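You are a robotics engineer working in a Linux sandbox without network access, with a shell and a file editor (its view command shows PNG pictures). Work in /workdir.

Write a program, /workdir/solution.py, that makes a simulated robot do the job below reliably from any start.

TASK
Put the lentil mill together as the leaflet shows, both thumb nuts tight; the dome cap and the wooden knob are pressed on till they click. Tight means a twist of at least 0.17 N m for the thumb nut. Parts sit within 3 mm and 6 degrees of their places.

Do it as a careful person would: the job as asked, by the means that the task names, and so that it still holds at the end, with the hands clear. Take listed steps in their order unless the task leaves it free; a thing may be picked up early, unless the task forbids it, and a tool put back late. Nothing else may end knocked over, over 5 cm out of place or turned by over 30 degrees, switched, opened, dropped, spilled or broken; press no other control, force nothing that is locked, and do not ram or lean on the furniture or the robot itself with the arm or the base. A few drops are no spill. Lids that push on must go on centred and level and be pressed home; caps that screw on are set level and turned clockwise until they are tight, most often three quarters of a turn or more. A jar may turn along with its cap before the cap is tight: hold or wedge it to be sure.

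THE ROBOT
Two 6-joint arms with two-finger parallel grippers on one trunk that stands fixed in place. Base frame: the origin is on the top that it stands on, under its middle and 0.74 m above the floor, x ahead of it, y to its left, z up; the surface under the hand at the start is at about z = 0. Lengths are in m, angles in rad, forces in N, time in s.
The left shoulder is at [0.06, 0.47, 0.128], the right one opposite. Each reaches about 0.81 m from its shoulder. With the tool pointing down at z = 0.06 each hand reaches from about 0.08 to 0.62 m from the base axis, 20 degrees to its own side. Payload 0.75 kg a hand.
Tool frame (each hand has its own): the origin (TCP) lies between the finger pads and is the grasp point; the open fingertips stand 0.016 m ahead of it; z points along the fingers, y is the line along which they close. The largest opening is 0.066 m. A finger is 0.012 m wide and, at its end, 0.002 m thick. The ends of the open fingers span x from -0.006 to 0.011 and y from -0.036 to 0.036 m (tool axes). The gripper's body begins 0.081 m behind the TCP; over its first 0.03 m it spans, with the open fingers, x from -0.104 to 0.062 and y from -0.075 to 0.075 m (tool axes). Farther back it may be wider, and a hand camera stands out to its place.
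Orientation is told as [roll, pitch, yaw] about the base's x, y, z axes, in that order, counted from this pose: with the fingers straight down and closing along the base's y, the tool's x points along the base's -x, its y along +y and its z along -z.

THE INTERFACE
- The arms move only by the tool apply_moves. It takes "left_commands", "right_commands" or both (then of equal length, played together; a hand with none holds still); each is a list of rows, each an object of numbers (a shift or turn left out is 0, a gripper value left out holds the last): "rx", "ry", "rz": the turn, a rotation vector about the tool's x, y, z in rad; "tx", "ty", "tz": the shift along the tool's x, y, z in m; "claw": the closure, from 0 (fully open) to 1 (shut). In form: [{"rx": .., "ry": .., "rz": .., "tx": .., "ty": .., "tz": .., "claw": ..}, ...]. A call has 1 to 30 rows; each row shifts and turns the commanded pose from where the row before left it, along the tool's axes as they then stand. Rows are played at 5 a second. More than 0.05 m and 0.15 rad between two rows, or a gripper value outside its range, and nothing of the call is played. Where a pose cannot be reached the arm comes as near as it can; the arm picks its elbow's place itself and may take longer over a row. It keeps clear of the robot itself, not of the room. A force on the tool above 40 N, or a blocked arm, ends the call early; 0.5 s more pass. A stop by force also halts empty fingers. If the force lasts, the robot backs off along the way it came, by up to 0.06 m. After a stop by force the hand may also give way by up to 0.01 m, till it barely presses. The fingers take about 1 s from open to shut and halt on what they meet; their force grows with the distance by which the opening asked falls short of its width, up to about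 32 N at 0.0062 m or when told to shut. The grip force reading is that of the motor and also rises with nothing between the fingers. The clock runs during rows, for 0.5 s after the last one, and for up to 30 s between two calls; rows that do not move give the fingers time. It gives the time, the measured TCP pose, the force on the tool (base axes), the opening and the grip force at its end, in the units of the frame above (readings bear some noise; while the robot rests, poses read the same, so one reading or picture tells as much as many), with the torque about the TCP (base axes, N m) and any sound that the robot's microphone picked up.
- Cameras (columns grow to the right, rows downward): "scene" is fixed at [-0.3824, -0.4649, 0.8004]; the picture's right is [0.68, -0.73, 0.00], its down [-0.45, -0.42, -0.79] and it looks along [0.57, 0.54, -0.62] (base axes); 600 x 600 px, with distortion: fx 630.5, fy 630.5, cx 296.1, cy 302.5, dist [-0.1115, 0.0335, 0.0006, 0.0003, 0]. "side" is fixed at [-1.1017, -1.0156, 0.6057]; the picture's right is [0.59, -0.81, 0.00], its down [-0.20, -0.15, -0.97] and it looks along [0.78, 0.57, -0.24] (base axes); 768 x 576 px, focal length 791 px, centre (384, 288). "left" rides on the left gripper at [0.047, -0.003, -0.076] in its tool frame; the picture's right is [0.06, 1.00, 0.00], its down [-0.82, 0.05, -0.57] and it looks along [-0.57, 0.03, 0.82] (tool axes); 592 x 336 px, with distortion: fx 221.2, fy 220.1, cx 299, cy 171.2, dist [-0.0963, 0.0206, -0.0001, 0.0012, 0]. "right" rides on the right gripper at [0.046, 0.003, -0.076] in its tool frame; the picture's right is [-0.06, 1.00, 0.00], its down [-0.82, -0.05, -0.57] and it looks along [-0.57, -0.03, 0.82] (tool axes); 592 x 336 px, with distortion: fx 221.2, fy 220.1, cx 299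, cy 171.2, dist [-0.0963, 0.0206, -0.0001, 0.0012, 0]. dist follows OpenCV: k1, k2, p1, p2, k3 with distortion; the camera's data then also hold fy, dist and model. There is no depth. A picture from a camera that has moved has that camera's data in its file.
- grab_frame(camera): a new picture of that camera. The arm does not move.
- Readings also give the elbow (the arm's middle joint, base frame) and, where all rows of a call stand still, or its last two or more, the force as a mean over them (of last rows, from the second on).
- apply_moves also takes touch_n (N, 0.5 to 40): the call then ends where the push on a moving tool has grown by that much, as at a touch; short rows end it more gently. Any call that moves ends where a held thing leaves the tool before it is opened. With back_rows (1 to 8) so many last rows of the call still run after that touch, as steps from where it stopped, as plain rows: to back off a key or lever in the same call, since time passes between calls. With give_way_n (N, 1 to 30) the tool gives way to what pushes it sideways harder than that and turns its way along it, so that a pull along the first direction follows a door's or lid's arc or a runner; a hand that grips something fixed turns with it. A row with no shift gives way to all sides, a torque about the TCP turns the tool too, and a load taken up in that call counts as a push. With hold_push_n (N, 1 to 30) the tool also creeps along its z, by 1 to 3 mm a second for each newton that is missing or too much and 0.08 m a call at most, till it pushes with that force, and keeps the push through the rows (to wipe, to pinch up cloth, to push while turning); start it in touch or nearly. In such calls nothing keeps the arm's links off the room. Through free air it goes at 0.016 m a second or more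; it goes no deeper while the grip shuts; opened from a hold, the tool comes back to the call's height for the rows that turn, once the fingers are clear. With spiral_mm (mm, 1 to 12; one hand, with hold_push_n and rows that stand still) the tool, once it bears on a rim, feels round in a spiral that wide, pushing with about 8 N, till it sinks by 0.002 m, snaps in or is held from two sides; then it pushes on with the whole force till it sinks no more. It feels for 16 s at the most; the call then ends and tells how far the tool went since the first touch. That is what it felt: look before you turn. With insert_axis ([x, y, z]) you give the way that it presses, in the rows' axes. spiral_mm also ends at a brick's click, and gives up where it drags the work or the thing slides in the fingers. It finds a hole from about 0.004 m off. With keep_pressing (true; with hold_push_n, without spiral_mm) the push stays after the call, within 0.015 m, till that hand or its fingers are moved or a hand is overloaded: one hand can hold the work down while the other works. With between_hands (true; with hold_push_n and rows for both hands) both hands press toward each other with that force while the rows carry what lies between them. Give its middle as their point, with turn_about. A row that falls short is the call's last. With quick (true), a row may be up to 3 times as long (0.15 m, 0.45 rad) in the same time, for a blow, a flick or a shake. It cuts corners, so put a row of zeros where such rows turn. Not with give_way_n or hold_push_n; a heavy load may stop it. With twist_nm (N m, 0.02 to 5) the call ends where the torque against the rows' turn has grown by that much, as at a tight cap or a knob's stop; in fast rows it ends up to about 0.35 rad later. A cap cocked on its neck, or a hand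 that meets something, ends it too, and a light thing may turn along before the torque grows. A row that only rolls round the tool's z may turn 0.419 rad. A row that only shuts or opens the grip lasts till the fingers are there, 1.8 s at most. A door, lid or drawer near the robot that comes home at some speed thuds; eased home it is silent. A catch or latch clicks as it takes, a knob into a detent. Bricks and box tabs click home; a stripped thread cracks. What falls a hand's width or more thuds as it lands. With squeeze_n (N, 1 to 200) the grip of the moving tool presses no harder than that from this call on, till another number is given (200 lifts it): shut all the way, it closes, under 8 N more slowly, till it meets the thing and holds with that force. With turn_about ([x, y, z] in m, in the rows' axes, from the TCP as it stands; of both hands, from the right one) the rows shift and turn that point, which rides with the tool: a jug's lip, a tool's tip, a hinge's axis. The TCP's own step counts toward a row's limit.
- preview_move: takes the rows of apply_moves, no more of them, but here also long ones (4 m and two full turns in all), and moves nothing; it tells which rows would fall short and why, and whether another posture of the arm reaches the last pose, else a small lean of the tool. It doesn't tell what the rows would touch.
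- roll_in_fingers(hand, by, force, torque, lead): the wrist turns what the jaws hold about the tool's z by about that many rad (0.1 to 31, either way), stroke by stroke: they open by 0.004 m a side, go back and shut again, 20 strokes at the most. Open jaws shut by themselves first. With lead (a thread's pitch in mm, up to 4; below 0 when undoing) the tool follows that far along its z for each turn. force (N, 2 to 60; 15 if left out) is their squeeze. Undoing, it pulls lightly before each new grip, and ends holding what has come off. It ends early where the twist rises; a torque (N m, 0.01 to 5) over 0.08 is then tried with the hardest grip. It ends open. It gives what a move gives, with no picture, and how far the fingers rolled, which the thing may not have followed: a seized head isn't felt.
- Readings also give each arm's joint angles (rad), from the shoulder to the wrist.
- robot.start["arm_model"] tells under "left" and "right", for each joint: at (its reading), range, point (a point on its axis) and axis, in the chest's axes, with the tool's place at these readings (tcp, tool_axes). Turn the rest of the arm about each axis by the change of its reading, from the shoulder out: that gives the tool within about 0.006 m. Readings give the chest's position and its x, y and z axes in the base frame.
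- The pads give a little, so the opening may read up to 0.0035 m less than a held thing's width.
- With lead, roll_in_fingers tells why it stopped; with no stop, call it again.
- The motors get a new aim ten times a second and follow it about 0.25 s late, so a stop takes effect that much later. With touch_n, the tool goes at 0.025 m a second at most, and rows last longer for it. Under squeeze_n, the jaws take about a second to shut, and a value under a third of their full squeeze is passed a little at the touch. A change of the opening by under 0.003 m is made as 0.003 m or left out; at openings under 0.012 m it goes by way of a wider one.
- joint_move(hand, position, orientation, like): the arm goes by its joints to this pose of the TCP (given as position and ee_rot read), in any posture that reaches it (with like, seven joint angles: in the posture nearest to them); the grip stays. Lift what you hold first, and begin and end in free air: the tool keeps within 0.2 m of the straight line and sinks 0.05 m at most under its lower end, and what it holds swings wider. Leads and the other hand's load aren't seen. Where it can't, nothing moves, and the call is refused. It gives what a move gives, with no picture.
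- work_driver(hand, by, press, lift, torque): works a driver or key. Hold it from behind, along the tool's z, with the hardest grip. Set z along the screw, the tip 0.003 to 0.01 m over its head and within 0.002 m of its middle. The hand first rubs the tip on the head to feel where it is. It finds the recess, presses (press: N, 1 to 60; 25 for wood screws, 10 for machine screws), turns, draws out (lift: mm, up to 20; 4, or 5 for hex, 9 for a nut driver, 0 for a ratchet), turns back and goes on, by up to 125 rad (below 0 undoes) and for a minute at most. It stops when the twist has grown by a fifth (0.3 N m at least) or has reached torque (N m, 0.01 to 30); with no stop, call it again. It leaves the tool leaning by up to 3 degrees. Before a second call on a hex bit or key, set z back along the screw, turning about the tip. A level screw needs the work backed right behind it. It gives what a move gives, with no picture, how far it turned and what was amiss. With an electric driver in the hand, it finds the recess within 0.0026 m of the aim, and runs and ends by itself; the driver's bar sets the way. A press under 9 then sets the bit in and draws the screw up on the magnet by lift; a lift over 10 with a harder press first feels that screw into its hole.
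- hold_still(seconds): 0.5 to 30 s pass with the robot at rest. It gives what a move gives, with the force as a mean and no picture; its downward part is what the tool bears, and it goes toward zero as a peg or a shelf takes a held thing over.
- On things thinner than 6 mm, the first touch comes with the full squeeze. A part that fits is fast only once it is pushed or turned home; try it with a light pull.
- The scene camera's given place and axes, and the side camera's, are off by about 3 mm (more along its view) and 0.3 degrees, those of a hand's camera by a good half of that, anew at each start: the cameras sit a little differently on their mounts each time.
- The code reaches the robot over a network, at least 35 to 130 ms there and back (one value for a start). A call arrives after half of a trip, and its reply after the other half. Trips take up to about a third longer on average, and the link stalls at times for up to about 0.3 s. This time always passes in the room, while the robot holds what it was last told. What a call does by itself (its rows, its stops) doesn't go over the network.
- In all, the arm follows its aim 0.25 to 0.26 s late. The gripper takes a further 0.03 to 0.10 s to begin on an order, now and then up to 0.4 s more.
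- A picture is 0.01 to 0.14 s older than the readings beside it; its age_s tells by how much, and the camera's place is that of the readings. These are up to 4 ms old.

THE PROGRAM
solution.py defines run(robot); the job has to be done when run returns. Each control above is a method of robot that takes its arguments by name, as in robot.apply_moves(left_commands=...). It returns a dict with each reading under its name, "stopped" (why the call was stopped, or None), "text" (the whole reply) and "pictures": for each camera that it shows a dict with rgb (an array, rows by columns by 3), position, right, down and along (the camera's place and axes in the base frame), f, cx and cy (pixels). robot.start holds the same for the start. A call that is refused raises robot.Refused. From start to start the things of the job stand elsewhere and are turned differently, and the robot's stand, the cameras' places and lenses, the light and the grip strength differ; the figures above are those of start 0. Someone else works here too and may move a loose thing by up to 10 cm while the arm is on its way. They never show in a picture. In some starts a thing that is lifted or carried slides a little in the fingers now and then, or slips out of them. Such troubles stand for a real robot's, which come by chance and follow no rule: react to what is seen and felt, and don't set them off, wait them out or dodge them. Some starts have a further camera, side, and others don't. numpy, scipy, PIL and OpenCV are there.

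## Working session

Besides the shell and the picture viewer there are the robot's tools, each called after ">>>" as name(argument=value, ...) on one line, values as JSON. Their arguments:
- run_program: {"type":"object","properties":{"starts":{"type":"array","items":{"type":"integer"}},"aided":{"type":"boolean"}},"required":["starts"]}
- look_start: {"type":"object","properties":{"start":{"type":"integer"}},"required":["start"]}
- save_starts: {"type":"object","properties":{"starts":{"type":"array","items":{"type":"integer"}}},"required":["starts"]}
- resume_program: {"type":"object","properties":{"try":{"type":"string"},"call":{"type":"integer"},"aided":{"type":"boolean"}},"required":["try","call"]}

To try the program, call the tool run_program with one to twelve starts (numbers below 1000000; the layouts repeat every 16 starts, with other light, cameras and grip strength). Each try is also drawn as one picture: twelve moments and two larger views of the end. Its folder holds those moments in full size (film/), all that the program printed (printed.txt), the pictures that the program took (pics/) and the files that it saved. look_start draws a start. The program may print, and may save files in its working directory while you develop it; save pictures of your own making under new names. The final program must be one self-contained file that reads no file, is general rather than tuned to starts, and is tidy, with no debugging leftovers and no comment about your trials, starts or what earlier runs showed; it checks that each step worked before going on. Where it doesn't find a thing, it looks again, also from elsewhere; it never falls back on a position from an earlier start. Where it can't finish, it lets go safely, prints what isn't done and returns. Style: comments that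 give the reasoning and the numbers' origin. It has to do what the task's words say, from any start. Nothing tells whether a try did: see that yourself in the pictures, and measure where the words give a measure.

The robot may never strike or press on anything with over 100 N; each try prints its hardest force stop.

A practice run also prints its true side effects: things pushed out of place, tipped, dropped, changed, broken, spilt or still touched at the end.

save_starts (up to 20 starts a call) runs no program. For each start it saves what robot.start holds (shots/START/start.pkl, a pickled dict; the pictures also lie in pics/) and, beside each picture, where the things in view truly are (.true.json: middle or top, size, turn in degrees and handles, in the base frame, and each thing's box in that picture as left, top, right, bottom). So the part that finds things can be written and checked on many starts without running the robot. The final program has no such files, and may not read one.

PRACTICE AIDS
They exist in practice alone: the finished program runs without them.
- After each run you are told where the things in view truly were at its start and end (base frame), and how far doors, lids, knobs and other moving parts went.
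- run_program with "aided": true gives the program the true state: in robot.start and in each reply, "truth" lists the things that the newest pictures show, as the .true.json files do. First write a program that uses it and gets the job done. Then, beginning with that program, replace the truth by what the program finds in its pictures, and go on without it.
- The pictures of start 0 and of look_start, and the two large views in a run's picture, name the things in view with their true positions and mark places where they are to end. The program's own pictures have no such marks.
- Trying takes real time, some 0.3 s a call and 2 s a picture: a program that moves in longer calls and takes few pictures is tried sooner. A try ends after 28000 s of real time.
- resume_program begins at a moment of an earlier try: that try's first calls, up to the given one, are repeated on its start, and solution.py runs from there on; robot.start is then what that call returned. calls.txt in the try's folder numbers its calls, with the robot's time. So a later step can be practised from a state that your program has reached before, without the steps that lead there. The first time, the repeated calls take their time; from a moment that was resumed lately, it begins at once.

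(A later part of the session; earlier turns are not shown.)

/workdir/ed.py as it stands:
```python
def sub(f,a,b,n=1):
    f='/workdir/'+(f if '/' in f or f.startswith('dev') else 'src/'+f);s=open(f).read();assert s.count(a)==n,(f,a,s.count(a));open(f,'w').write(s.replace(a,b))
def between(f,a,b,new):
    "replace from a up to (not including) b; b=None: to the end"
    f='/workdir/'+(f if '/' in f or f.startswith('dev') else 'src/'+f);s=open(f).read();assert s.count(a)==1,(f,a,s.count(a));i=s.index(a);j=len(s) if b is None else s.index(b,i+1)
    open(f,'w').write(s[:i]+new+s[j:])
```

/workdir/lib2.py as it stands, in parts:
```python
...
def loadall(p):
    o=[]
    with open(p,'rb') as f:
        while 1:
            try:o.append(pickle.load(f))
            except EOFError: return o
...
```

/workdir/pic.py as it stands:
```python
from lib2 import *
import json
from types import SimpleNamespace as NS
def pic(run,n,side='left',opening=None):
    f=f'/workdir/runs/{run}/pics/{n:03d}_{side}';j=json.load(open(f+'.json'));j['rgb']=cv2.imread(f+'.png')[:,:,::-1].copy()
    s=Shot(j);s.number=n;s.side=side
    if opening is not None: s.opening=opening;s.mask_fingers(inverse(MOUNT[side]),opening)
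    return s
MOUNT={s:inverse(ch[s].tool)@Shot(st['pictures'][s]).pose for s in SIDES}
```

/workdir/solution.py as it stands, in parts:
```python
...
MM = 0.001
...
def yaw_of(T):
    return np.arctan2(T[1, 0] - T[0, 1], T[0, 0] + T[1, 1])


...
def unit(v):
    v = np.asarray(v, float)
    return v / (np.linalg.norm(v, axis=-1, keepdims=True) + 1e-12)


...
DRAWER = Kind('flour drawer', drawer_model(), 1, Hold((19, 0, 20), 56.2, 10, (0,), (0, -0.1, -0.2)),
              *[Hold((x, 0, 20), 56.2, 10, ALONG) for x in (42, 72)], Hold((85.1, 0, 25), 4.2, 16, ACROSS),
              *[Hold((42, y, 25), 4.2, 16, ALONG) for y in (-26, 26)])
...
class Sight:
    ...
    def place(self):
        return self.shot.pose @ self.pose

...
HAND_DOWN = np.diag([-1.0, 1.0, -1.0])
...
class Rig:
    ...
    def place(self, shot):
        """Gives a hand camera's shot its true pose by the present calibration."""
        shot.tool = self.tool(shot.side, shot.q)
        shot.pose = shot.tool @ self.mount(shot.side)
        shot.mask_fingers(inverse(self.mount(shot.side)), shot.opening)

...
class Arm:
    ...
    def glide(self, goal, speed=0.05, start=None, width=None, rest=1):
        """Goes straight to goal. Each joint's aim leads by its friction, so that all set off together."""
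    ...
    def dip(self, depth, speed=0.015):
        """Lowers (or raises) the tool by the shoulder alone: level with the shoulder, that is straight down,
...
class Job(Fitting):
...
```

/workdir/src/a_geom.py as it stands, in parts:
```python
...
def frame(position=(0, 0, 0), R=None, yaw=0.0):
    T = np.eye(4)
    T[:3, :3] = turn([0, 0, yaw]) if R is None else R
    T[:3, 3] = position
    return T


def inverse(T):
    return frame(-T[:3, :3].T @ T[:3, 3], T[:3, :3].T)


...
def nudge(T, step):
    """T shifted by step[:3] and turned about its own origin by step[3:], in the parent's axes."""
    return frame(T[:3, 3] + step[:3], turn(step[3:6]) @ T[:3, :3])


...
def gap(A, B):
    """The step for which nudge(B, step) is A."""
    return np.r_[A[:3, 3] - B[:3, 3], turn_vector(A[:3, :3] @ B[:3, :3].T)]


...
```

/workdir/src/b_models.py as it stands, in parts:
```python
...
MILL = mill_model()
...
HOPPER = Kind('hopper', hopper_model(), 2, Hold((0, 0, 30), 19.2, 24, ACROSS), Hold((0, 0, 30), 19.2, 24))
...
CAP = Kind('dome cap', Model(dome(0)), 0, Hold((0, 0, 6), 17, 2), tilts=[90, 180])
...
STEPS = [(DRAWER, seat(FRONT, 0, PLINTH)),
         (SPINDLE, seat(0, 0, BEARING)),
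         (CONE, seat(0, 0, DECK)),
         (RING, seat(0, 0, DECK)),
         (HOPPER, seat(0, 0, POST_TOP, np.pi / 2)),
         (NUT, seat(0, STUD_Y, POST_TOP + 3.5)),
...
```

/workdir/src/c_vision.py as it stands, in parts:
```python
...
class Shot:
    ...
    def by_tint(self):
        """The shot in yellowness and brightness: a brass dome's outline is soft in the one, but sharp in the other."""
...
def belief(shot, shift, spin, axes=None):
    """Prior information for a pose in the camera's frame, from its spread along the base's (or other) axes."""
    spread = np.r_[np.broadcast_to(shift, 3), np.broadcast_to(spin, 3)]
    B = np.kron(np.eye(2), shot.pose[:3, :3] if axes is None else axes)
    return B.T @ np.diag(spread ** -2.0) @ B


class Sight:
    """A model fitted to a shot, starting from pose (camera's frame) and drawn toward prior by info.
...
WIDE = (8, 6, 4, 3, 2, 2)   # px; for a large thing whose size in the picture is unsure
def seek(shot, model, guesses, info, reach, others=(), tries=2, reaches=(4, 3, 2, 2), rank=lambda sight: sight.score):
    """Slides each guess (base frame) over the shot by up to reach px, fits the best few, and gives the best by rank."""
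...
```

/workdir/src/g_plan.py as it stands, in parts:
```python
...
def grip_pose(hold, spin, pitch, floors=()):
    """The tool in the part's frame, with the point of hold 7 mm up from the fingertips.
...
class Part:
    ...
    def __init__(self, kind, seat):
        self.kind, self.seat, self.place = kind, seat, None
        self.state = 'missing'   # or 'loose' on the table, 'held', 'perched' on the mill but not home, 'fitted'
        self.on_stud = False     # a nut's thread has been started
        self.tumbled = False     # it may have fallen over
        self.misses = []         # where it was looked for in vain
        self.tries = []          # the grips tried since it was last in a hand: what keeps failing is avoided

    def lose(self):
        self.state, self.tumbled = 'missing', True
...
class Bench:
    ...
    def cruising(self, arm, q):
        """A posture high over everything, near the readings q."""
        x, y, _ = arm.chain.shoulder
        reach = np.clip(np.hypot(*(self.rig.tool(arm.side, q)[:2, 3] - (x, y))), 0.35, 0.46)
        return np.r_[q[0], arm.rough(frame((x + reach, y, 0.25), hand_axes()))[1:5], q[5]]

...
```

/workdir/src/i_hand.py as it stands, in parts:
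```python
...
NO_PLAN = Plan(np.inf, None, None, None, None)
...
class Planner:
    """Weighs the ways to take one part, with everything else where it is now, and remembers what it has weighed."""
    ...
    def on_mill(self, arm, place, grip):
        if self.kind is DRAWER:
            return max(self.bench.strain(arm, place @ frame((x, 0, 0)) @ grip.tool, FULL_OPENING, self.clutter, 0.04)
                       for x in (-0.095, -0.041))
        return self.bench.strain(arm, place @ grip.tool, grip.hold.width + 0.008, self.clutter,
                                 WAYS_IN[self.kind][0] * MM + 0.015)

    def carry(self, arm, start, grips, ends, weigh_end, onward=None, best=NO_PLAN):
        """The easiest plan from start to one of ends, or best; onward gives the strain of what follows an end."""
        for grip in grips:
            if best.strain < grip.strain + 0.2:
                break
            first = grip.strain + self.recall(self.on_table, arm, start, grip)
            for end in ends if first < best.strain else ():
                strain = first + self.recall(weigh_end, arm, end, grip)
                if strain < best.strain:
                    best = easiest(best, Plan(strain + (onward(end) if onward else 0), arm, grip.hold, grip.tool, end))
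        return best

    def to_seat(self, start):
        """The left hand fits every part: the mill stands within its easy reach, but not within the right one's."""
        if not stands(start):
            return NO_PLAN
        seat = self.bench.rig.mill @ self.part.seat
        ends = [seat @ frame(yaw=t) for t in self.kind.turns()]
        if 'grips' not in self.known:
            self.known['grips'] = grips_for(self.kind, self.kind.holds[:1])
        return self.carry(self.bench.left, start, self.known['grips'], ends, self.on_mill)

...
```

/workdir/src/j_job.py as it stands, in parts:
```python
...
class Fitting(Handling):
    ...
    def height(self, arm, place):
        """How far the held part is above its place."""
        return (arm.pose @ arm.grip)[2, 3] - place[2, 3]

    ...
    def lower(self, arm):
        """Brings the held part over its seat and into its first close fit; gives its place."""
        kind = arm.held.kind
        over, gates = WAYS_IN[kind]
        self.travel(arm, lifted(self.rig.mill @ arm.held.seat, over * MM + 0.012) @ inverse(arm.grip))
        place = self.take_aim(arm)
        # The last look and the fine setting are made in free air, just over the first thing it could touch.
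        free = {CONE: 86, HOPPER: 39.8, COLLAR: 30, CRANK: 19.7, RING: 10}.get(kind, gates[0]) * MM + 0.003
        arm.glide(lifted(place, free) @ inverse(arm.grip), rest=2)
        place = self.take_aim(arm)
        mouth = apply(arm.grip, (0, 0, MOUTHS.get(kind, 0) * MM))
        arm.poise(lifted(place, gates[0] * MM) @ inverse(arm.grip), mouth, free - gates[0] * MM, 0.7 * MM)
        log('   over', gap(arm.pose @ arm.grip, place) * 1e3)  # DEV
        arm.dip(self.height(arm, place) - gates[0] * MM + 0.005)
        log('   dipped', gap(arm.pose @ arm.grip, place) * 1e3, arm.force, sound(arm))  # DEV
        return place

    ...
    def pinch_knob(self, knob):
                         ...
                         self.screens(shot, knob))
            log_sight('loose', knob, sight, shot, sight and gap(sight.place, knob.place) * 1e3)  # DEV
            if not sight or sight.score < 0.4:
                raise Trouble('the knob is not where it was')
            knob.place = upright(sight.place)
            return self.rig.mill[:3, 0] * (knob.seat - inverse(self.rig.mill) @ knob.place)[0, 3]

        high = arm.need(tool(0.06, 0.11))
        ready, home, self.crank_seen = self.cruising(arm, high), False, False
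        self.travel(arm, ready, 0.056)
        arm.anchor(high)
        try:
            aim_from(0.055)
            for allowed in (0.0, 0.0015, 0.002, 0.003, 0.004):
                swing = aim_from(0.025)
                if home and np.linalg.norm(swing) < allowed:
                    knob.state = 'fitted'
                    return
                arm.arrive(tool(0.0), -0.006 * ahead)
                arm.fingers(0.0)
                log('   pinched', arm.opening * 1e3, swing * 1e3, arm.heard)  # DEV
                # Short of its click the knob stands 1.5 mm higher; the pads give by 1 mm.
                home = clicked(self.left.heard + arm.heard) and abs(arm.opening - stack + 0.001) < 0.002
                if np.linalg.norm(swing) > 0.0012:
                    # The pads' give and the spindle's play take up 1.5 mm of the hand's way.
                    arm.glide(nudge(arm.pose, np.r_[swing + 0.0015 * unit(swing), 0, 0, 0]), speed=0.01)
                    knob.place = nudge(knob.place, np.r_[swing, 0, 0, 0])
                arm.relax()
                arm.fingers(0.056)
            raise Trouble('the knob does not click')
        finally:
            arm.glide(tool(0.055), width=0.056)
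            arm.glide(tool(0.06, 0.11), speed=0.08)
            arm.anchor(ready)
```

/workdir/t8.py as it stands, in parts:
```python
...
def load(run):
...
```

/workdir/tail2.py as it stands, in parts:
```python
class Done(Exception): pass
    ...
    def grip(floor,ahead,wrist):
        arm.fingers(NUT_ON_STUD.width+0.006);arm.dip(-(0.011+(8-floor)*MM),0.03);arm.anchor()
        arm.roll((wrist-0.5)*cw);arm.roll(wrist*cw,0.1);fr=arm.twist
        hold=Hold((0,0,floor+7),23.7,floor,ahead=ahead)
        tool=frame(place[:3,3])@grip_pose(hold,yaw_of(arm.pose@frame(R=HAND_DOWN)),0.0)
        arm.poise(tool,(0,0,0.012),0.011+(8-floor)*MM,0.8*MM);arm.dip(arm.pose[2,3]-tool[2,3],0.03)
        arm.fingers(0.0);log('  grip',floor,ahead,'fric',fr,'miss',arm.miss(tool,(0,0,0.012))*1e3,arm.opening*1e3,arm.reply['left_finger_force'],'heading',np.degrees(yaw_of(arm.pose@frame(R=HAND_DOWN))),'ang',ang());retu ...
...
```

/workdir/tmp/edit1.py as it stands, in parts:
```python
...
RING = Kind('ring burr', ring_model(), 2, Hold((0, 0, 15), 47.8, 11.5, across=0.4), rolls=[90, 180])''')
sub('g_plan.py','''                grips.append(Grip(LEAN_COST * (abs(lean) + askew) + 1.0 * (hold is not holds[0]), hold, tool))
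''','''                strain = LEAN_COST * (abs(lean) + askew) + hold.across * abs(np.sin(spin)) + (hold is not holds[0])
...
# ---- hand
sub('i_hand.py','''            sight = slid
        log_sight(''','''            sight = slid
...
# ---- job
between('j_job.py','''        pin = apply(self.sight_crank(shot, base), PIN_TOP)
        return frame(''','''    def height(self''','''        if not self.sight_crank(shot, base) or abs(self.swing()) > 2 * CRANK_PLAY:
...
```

View /workdir/tmp/a.png

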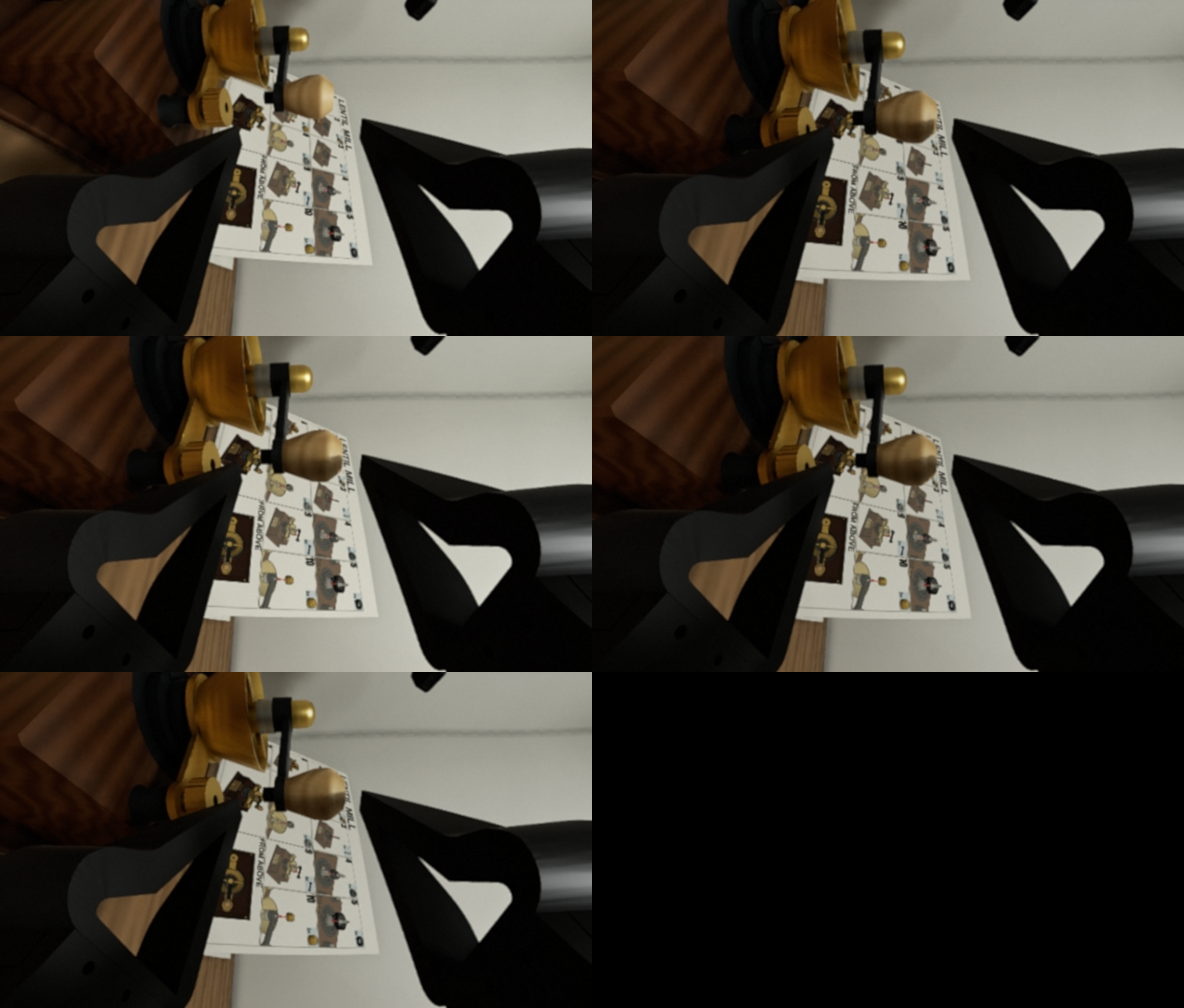

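```bash
cd /workdir && export PYTHONPATH=/workdir:$PYTHONPATH OPENBLAS_NUM_THREADS=1; python3 - <<'E'
import os,json,numpy as np
d='runs/044_start179/pics'
fs=sorted((f for f in os.listdir(d) if f.endswith('.json')),key=lambda f:int(f.split('_')[0]))
for f in fs[-95:]:
    j=json.load(open(f'{d}/{f}'))
    print(f[:-5],np.round(np.array(j['position'])*1e3).astype(int),end=' | ')
print(j.keys())
E
echo; awk 'NR>690' runs/044_start179/calls.txt | awk '{printf "%s:%s%s ", $1, $2, substr($4,1,1)}' | cut -c1-5000
```

```text
692_left [314 100 263] | 694_left [318 101 244] | 709_left [317  98 232] | 714_left [166 155 114] | 718_left [170 132 102] | 722_left [169 190 116] | 729_left [148 204 120] | 732_left [198 250 124] | 735_left [147 157 120] | 738_left [147 156  93] | 742_left [315  98 255] | 744_left [319  96 248] | 753_left [324  92 237] | 758_left [166 176 137] | 765_left [194 221 226] | 768_left [191 253 125] | 771_left [270 164 127] | 775_left [144 144 121] | 778_left [146 136 121] | 783_left [144 136  92] | 787_left [213  84 120] | 794_left [193 107 219] | 797_left [181 122 124] | 801_left [228 145 148] | 807_right [265  34 130] | 809_right [264  30 121] | 812_right [266  29  92] | 816_right [218  -6 128] | 825_left [161  88 227] | 828_left [183 121 122] | 831_left [230 142 149] | 836_right [230   7 140] | 840_right [226  13 105] | 845_right [214 -51  72] | 854_left [191 106 226] | 857_left [183 122 123] | 860_left [230 144 146] | 863_left [259  52 129] | 865_left [256  53 120] | 868_left [256  53  93] | 872_left [313 101 262] | 874_left [317 100 245] | 881_left [320  98 240] | 886_left [193  28  94] | 893_left [282  34 230] | 898_right [ 187 -130  129] | 901_right [307 -47 127] | 907_left [165 -51 128] | 909_left [169 -50 120] | 912_left [168 -48  91] | 916_left [315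 101 263] | 918_left [317 101 246] | 929_left [316 106 233] | 933_left [193 233 122] | 940_left [164 208 219] | 943_left [266 279 128] | 947_left [199 110 126] | 950_left [170 192 119] | 952_left [172 196 123] | 957_left [174 196  91] | 962_left [315 100 260] | 964_left [318  99 245] | 976_left [316 103 234] | 980_left [184 250 100] | 987_left [163 210 224] | 991_left [268 274 128] | 995_left [200 107 126] | 999_left [227 236 124] | 1002_left [175 190 120] | 1005_left [175 194  93] | 1009_left [314 100 262] | 1011_left [315 107 246] | 1023_left [319 103 233] | 1027_left [193  -4  83] | 1037_right [ 199 -171  231] | 1040_right [ 170 -169  121] | 1043_right [290 -82 126] | 1048_left [170 -90 132] | 1050_left [169 -94 127] | 1053_left [169 -96  98] | 1057_left [310  64 266] | 1059_left [324  62 250] | 1075_right [ 215 -194  139] | 1078_right [ 214 -195  102] | 1082_right [194   1 131] | 1093_left [274  57 135] | 1098_left [272  56  94] | 1102_left [303  50 263] | 1104_left [317  49 252] | 1109_left [318  50 236] | 1115_left [299  60 280] | 1130_left [300  60 279] | 1137_right [240 -90 150] | 1139_right [259 -64 149] | 1147_right [259 -66 152] | dict_keys(['position', 'right', 'down', 'along', 'f', 'cx', 'cy', 'fy', 'dist', 'model', 'age_s'])

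691:1294.1a 692:1296.6a 693:1298.2a 694:1308.1a 695:1308.9a 696:1310.1a 697:1310.1g 698:1312.2a 699:1313.2j 700:1316.4a 701:1316.5g 702:1319.0a 703:1319.7a 704:1321.1a 705:1322.4a 706:1323.6j 707:1326.0a 708:1326.0g 709:1327.5j 710:1329.7a 711:1329.7g 712:1331.4j 713:1335.4a 714:1335.4g 715:1338.4j 716:1345.0a 717:1346.3a 718:1346.4g 719:1349.4j 720:1351.2a 721:1351.2g 722:1353.5a 723:1354.4a 724:1355.6a 725:1357.1a 726:1357.2g 727:1359.0a 728:1359.8j 729:1366.2a 730:1366.2g 731:1368.8a 732:1369.5a 733:1370.9a 734:1372.4a 735:1373.6j 736:1375.6a 737:1375.7g 738:1377.3j 739:1379.7a 740:1379.7g 741:1381.7j 742:1384.3a 743:1384.3g 744:1387.3j 745:1392.2a 746:1392.9j 747:1399.8a 748:1401.6a 749:1401.7g 750:1403.5a 751:1403.6g 752:1406.1a 753:1407.7a 754:1407.7g 755:1409.6a 756:1410.4j 757:1415.8a 758:1415.8g 759:1418.6a 760:1419.3a 761:1421.1a 762:1422.7a 763:1423.8j 764:1429.1a 765:1429.9j 766:1433.7a 767:1433.7g 768:1435.4j 769:1437.8a 770:1437.8g 771:1439.6j 772:1442.2a 773:1442.3g 774:1444.3j 775:1449.7a 776:1450.5j 777:1455.5a 778:1455.6g 779:1458.2a 780:1459.7a 781:1459.8g 782:1461.4a 783:1462.2j 784:1469.2a 785:1470.1a 786:1470.2g 787:1472.7a 788:1473.5a 789:1474.8a 790:1476.4a 791:1477.5j 792:1482.6a 793:1483.3j 794:1487.3a 795:1487.4g 796:1489.0j 797:1491.4a 798:1491.4g 799:1493.4j 800:1496.0a 801:1496.0g 802:1498.0j 803:1502.0a 804:1502.1g 805:1503.9a 806:1503.9g 807:1506.2a 808:1507.7a 809:1507.8g 810:1509.4a 811:1510.2j 812:1515.9a 813:1516.0g 814:1518.0a 815:1518.1g 816:1521.0a 817:1523.5a 818:1524.8a 819:1530.6a 820:1531.4a 821:1532.5a 822:1532.6g 823:1534.3a 824:1535.3j 825:1538.7a 826:1538.8g 827:1541.3a 828:1542.0a 829:1543.4a 830:1545.2a 831:1546.4j 832:1549.8a 833:1549.8g 834:1551.7j 835:1557.6a 836:1558.4j 837:1562.4a 838:1562.4g 839:1564.2j 840:1569.3a 841:1569.3g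 842:1571.4j 843:1578.2a 844:1579.7a 845:1580.5j 846:1585.9a 847:1586.0g 848:1587.7a 849:1587.8g 850:1590.0a 851:1591.5a 852:1591.6g 853:1593.2a 854:1594.0j 855:1598.0a 856:1598.0g 857:1600.1a 858:1600.2g 859:1603.1a 860:1605.6a 861:1607.0a 862:1614.8a 863:1632.2a 864:1649.3a 865:1666.3a 866:1667.1a 867:1668.2a 868:1668.3g 869:1670.2a 870:1671.2j 871:1674.6a 872:1674.7g 873:1677.2a 874:1678.0a 875:1679.3a 876:1680.9a 877:1682.2j 878:1684.1a 879:1684.2g 880:1685.7j 881:1689.5a 882:1689.6g 883:1691.5j 884:1698.2a 885:1699.7a 886:1699.8g 887:1701.8j 888:1705.6a 889:1705.6g 890:1707.4a 891:1707.4g 892:1709.8a 893:1710.8a 894:1711.9a 895:1713.5a 896:1713.5g 897:1715.4a 898:1716.1j 899:1719.8a 900:1719.8g 901:1721.9a 902:1722.0g 903:1724.9a 904:1727.5a 905:1730.0a 906:1732.5a 907:1733.9a 908:1736.7a 909:1754.1a 910:1770.8a 911:1787.6a 912:1788.3a 913:1789.5a 914:1789.5g 915:1791.4a 916:1792.3j 917:1795.8a 918:1795.8g 919:1798.1a 920:1798.9a 921:1800.2a 922:1801.8a 923:1803.0j 924:1805.1a 925:1805.2g 926:1806.7j 927:1810.5a 928:1810.5g 929:1812.3j 930:1819.0a 931:1820.5a 932:1820.5g 933:1823.4j 934:1830.1a 935:1831.3a 936:1831.3g 937:1832.5j 938:1837.1a 939:1837.1g 940:1839.3a 941:1840.8a 942:1840.9g 943:1842.7a 944:1843.5j 945:1847.1a 946:1847.2g 947:1849.3a 948:1849.4g 949:1851.9a 950:1854.4a 951:1857.0a 952:1859.6a 953:1862.1a 954:1864.7a 955:1866.0a 956:1871.5a 957:1888.8a 958:1889.6a 959:1890.7a 960:1890.8g 961:1892.4a 962:1893.3j 963:1897.6a 964:1897.6g 965:1900.3a 966:1901.1a 967:1902.4a 968:1904.0a 969:1905.2j 970:1911.0a 971:1911.8j 972:1915.8a 973:1915.8g 974:1917.4j 975:1919.8a 976:1919.8g 977:1921.6j 978:1926.4a 979:1926.5g 980:1928.5j 981:1935.1a 982:1935.9j 983:1940.9a 984:1941.0g 985:1942.7a 986:1942.8g 987:1945.0a 988:1946.6a 989:1946.6g 990:1948.2a 991:1949.0j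 992:1952.5a 993:1952.5g 994:1954.7a 995:1954.8g 996:1957.7a 997:1960.2a 998:1962.8a 999:1965.4a 1000:1967.9a 1001:1970.7a 1002:1972.0a 1003:1973.7a 1004:1974.4a 1005:1975.8a 1006:1977.3a 1007:1978.6j 1008:1982.2a 1009:1982.9j 1010:1986.5a 1011:1986.5g 1012:1988.6a 1013:1990.1a 1014:1990.2g 1015:1992.0a 1016:1992.8j 1017:1996.6a 1018:1996.6g 1019:1999.4a 1020:2000.1a 1021:2001.9a 1022:2003.7a 1023:2004.6j 1024:2009.6a 1025:2010.3j 1026:2017.2a 1027:2018.5a 1028:2018.6g 1029:2020.8a 1030:2021.8a 1031:2023.0a 1032:2024.5a 1033:2024.6g 1034:2026.2a 1035:2027.0j 1036:2032.7a 1037:2032.7g 1038:2035.4a 1039:2035.5g 1040:2039.2a 1041:2041.7a 1042:2043.3a 1043:2044.8a 1044:2044.9g 1045:2046.8a 1046:2048.2a 1047:2049.7a 1048:2050.5j 1049:2053.9a 1050:2053.9g 1051:2058.2j 1052:2062.2a 1053:2064.4a 1054:2066.7a 1055:2067.7a 1056:2068.6a 1057:2069.6a 1058:2070.6a 1059:2071.5a 1060:2072.4a 1061:2073.9a 1062:2076.1a 1063:2076.8j 1064:2081.0a 1065:2081.1g 1066:2084.5j 1067:2088.1a 1068:2088.8j 1069:2092.2a 1070:2095.6j 1071:2098.4a 1072:2098.4g 1073:2100.3a 1074:2100.3g 1075:2102.2a 1076:2103.1a 1077:2104.3a 1078:2110.2a 1079:2111.0a 1080:2112.4a 1081:2114.1a 1082:2114.2g 1083:2116.0a 1084:2118.6a 1085:2122.0j 1086:2122.8j 1087:2126.1a 
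```

```bash
cd /workdir && export PYTHONPATH=/workdir:$PYTHONPATH OPENBLAS_NUM_THREADS=1; python3 - <<'E'
import cv2,numpy as np
d='runs/044_start179/pics'
ns=[694,709,744,753,874,881,918,929,964,976,1011,1023,1059,1104,1109,1115]
ims=[]
for n in ns:
    im=cv2.imread(f'{d}/{n}_left.png')[40:260,190:410]
    im=(255*(im/255.)**0.7).astype(np.uint8)
    im=cv2.resize(im,None,fx=1.5,fy=1.5,interpolation=cv2.INTER_CUBIC)
    cv2.putText(im,str(n),(4,16),0,0.55,(0,255,0),1);ims.append(im)
cv2.imwrite('tmp/a.png',np.vstack([np.hstack(ims[i:i+4]) for i in range(0,16,4)]))
E
```

```text
(no output)
```

View /workdir/tmp/a.png

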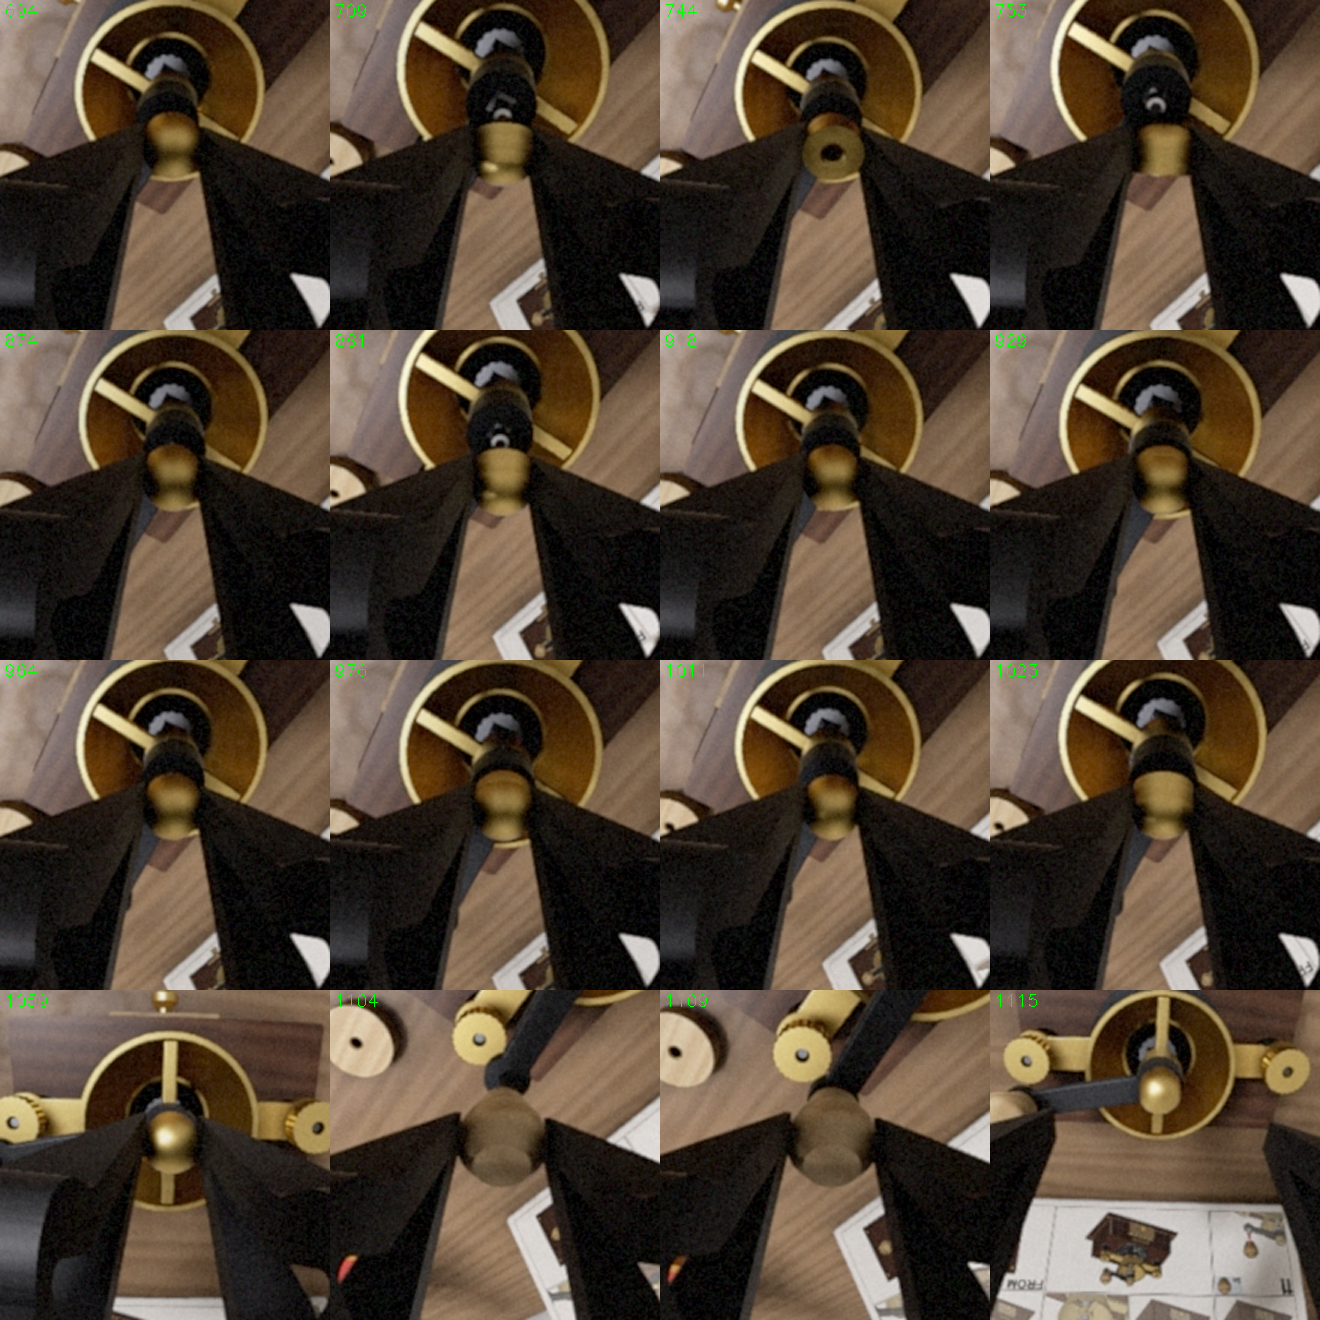

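```bash
cd /workdir && export PYTHONPATH=/workdir:$PYTHONPATH OPENBLAS_NUM_THREADS=1; grep -n "^CAP\b\|^CAP =\|CAP:" -A3 src/b_models.py | head -30; cat > tmp/k2.py <<'E'
from pic import *
run='044_start179'
idx=[k for k,_ in STEPS].index(CAP)
ims=[]
for n in (692,694,874,918,964,1011,1057,1059):
    s=pic(run,n,'left',0.016)
    mill=frame((0.345,0.07,0))
    parts=[(k.model,seat) for k,seat in STEPS[:idx]]
    pose=inverse(s.pose)@mill
    guesses=[s.pose@nudge(pose,np.r_[pose[:3,3]*f,0,0,r]) for r in np.linspace(-.12,.12,5) for f in(-.05,0,.05)]
    m=seek(s,MILL,guesses,belief(s,0.02,0.06),45,[],6,WIDE)
    for _ in range(2):
        oth=[(a,m.pose@b) for a,b in parts]
        m=Sight(s,MILL,m.pose,belief(s,0.02,0.06),None,oth,WIDE)
    hi=[i for i,(k,_) in enumerate(STEPS) if k is HOPPER][0]
    h=Sight(s,HOPPER.model,m.pose@STEPS[hi][1],belief(s,0.004,0.02),None,oth[:hi]+oth[hi+1:],WIDE)
    tool=inverse(MOUNT['left'])
    g=inverse(grip_pose(CAP.hold,0,0))
    res=[]
    t=s.by_tint()
    for dz in (-0.004,-0.002,0,0.002,0.004):
        best=None
        for dx in np.arange(-0.006,0.0061,0.001):
            c=Sight(s,CAP.model,tool@frame((dx,0,dz))@g,belief(s,(0.001,0.0005,0.0005),0.008,MOUNT['left'][:3,:3]))
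            if best is None or c.score>best.score: best=c
        res.append((round(best.score,2),np.round(gap(MOUNT['left']@best.pose,g)[[0,2]]*1e3,1).tolist(),np.round((inverse(m.pose)@best.pose)[:3,3]*1e3,1).tolist()))
    print(n,round(m.score,2),m.count,'read-vs-true',gap(m.place,mill)*1e3,'hopper',round(h.score,2),(inverse(m.pose@STEPS[hi][1])@h.pose)[:3,3]*1e3)
    for r in res: print('    ',r)
E
timeout 200 python3 tmp/k2.py | sed 's/np.float64//g'
```

```text
192:CAP = Kind('dome cap', Model(dome(0)), 0, Hold((0, 0, 6), 17, 2), tilts=[90, 180])
193-KNOB = Kind('wooden knob', Model(knob_body(0, 0)), 0, Hold((0, 0, 18), 26.6, 11), tilts=[71, 88, 127, 180])
194-KNOB_HEIGHT = 0.0292
195-RING_BODY, RING_LUGS = Model(RING.model.shapes[0]), Model(*RING.model.shapes[1:])
--
231:           CAP: (8, (8,)),
232-           KNOB: (13.3, (13.3,))}
233-
692 0.59 162 read-vs-true [ 6.586  0.816 -1.643 -1.16  -7.973 44.657] hopper 0.74 [-0.716  1.379 -0.068]
     (0.4, [-0.9, -3.9], [-7.2, -7.2, 175.5])
     (0.39, [-2.1, -2.1], [-6.6, -8.3, 173.7])
     (0.41, [-3.5, -0.1], [-5.8, -9.4, 171.7])
     (0.55, [0.4, 1.9], [-5.6, -4.9, 169.7])
     (0.34, [-6.3, 3.9], [-4.1, -11.8, 167.7])
694 0.46 173 read-vs-true [-1.099  1.374  5.78  37.745 91.43  64.456] hopper 0.22 [-0.755  1.796 -2.985]
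     (0.35, [2.7, -4.1], [-12.2, 2.4, 148.2])
     (0.33, [7.0, -1.9], [-14.5, 5.8, 145.6])
     (0.37, [6.5, -0.0], [-13.9, 5.3, 143.8])
     (0.38, [-1.2, 2.1], [-9.6, -1.2, 142.4])
     (0.34, [-2.2, 3.9], [-9.0, -2.1, 140.7])
874 0.6 138 read-vs-true [  7.04    0.964  -2.404  19.935 -22.106  52.283] hopper 0.7 [0.771 0.999 0.295]
     (0.3, [-6.4, -4.0], [-0.9, -8.7, 157.5])
     (0.28, [4.3, -2.0], [-5.6, 0.9, 155.4])
     (0.29, [3.0, 0.0], [-4.7, -0.1, 153.4])
     (0.31, [1.8, 2.0], [-4.1, -1.2, 151.4])
     (0.33, [0.5, 4.1], [-3.4, -2.3, 149.4])
918 0.55 156 read-vs-true [  7.36    1.173  -2.376  18.592 -23.211  52.543] hopper 0.69 [0.834 1.065 0.539]
     (0.3, [-6.5, -4.0], [-0.3, -8.1, 158.4])
     (0.29, [4.8, -1.8], [-5.1, 2.3, 156.1])
     (0.31, [4.0, 0.0], [-4.7, 1.5, 154.3])
     (0.32, [2.4, 2.2], [-3.8, 0.2, 152.1])
     (0.32, [1.7, 3.9], [-3.5, -0.5, 150.4])
964 0.59 132 read-vs-true [  7.023   0.985  -2.068  23.539 -24.002  54.233] hopper 0.69 [1.046 0.901 0.413]
     (0.32, [-6.0, -4.0], [0.3, -9.0, 157.2])
     (0.3, [5.7, -1.9], [-5.2, 1.4, 155.0])
     (0.29, [-7.3, -0.2], [1.7, -9.7, 153.4])
     (0.29, [3.4, 2.0], [-3.9, -0.6, 151.1])
     (0.28, [2.3, 4.0], [-3.3, -1.6, 149.1])
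1011 0.59 150 read-vs-true [  6.431   0.738  -1.86   19.711 -12.089  49.584] hopper 0.68 [0.765 1.224 0.086]
     (0.3, [-0.2, -4.0], [-3.3, -0.6, 160.2])
     (0.3, [5.8, -2.0], [-6.4, 4.4, 157.8])
     (0.37, [5.6, 0.1], [-5.5, 4.6, 155.7])
     (0.39, [4.5, 2.0], [-4.8, 3.5, 153.9])
     (0.37, [-1.2, 4.0], [-0.5, -0.7, 152.3])
1057 0.57 166 read-vs-true [  6.063   4.934  -3.647  16.914 -34.47   55.311] hopper 0.75 [-0.402  0.562  0.061]
     (0.39, [4.0, -4.0], [-10.4, -3.2, 174.6])
     (0.4, [1.7, -1.9], [-8.5, -2.8, 172.1])
     (0.45, [0.9, -0.0], [-8.1, -2.5, 170.1])
     (0.43, [0.2, 2.1], [-7.9, -3.1, 168.0])
     (0.4, [-0.6, 4.1], [-7.5, -2.7, 165.8])
1059 0.4 130 read-vs-true [  9.675   4.592  14.592  19.253 -67.645  54.115] hopper 0.32 [-0.621  1.812 -5.31 ]
     (0.4, [2.6, -3.8], [-5.0, -3.1, 137.7])
     (0.46, [1.8, -1.9], [-4.9, -3.2, 135.7])
     (0.37, [2.4, 0.0], [-6.1, -3.1, 134.0])
     (0.3, [6.8, 2.2], [-11.0, -4.3, 133.5])
     (0.36, [6.2, 4.3], [-11.1, -4.0, 131.3])
```

```bash
cd /workdir && export PYTHONPATH=/workdir:$PYTHONPATH OPENBLAS_NUM_THREADS=1; cat > tmp/e.py <<'E'
from ed import *
sub('g_plan.py',"""what keeps failing is avoided
""","""what keeps failing is avoided
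        self.aims = []           # likewise, the tool's poses from which it has been lowered onto its seat
""")
sub('i_hand.py',"""    def carry(self, arm, start, grips, ends""",'''    def afresh(self, arm, place, grip):
        """As on_mill. The part is seen against the same background at the same heading, and may miss the same way."""
        missed = sum(np.linalg.norm(gap(place @ grip.tool, pose)[3:]) < 0.7 for pose in self.part.aims)
        return self.on_mill(arm, place, grip) + 0.7 * min(missed, 3)

    def carry(self, arm, start, grips, ends''')
sub('i_hand.py',"self.known['grips'], ends, self.on_mill)","self.known['grips'], ends, self.afresh)")
sub('j_job.py',"""        arm.dip(self.height(arm, place) - gates[0] * MM + 0.005)
""","""        arm.held.aims.append(arm.pose)
        arm.dip(self.height(arm, place) - gates[0] * MM + 0.005)
""")
sub('j_job.py',"""        ready, home, self.crank_seen = self.cruising(arm, high), False, False
""","""        ready, home, self.crank_seen = self.cruising(arm, high), False, False
        # The pads' give and the spindle's play take up 1.5 mm of the hand's way, or more: each look tells how much.
        slack, way = 0.0015, np.zeros(3)
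""")
sub('j_job.py',"for allowed in (0.0, 0.0015, 0.002, 0.003, 0.004):","for allowed in (0.0, 0.0015, 0.0015, 0.002, 0.002, 0.0025, 0.004):")
sub('j_job.py',"""                    # The pads' give and the spindle's play take up 1.5 mm of the hand's way.
                    arm.glide(nudge(arm.pose, np.r_[swing + 0.0015 * unit(swing), 0, 0, 0]), speed=0.01)
""","""                    slack, way = np.clip(slack + 0.6 * swing @ way, 0.001, 0.006), unit(swing)
                    arm.glide(nudge(arm.pose, np.r_[swing + slack * way, 0, 0, 0]), speed=0.01)
""")
E
python3 tmp/e.py; python3 final.py; diff old/final_044.py solution.py
cat > tmp/t1.py <<'E'
from rp import *
d=loadall('runs/041_start166/states.pkl')
class Rb: start=d[0]['start'];Refused=IOError
seen=set()
for x in d:
    job=Job(Rb);job.rig.__dict__.update(x['rig']);job.__dict__.update(x['job'])
    for p,y in zip(job.parts,x['parts']): p.seat,p.place,p.state,p.on_stud,p.tumbled=y
    part=next((p for p in job.parts if p.state!='fitted'),None)
    if part is None or part.state!='loose' or part.kind is DRAWER: continue
    out=[]
    for k in range(4):
        plan=Planner(job,part).to_seat(part.place)
        if plan is NO_PLAN: break
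        t=plan.place@plan.grip
        out.append((round(plan.strain,2),round(np.degrees(yaw_of(t@frame(R=HAND_DOWN))))));part.aims.append(t)
    if out: print(part.kind.name,out)
E
timeout 250 python3 tmp/t1.py | sed 's/np.float64//g'
```

```text
2961 lines
unused top []
unused methods []
unread attrs set()
unused local edges 124 ['eye']
unused local hides 127 ['eye']
unused local edges 251 ['eye']
1350a1351
>         self.aims = []           # likewise, the tool's poses from which it has been lowered onto its seat
2025a2027,2031
>     def afresh(self, arm, place, grip):
>         """As on_mill. The part is seen against the same background at the same heading, and may miss the same way."""
>         missed = sum(np.linalg.norm(gap(place @ grip.tool, pose)[3:]) < 0.7 for pose in self.part.aims)
>         return self.on_mill(arm, place, grip) + 0.7 * min(missed, 3)
> 
2046c2052
<         return self.carry(self.bench.left, start, self.known['grips'], ends, self.on_mill)
---
>         return self.carry(self.bench.left, start, self.known['grips'], ends, self.afresh)
2358a2365
>         arm.held.aims.append(arm.pose)
2706a2714,2715
>         # The pads' give and the spindle's play take up 1.5 mm of the hand's way, or more: each look tells how much.
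>         slack, way = 0.0015, np.zeros(3)
2711c2720
<             for allowed in (0.0, 0.0015, 0.002, 0.003, 0.004):
---
>             for allowed in (0.0, 0.0015, 0.0015, 0.002, 0.002, 0.0025, 0.004):
2721,2722c2730,2731
<                     # The pads' give and the spindle's play take up 1.5 mm of the hand's way.
<                     arm.glide(nudge(arm.pose, np.r_[swing + 0.0015 * unit(swing), 0, 0, 0]), speed=0.01)
---
>                     slack, way = np.clip(slack + 0.6 * swing @ way, 0.001, 0.006), unit(swing)
>                     arm.glide(nudge(arm.pose, np.r_[swing + slack * way, 0, 0, 0]), speed=0.01)
spindle [((2.02), -30), ((2.17), -120), ((2.47), 45), ((2.72), -30)]
cone burr [((1.98), -75), ((2.0), -30), ((2.04), -120), ((2.3), 60)]
ring burr [((0.22), 0), ((0.51), -45), ((0.6), -150), ((0.61), -90)]
hopper [((0.64), 0), ((1.11), -180), ((1.34), 0), ((1.81), -180)]
thumb nut [((0.06), -60), ((0.08), -105), ((0.25), 60), ((0.7), -60)]
thumb nut [((0.6), -105), ((0.61), -60), ((0.86), 60), ((1.3), -105)]
spacer collar [((1.95), -60), ((1.99), -15), ((2.04), -105), ((2.15), 30)]
spacer collar [((0.16), -60), ((0.17), -15), ((0.18), -105), ((0.17), 30)]
mill crank [((0.03), -90), ((0.73), -90), ((1.43), -90), ((2.13), -90)]
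dome cap [((1.14), -60), ((1.15), -15), ((1.17), -105), ((1.27), 30)]
wooden knob [((1.42), -60), ((1.53), -15), ((1.61), -105), ((1.82), 60)]
```

```bash
cd /workdir && cp solution.py old/final_045.py && cp -r src old/src_045; python3 -c "import ast;ast.parse(open('solution.py').read())"
```

```text
(no output)
```

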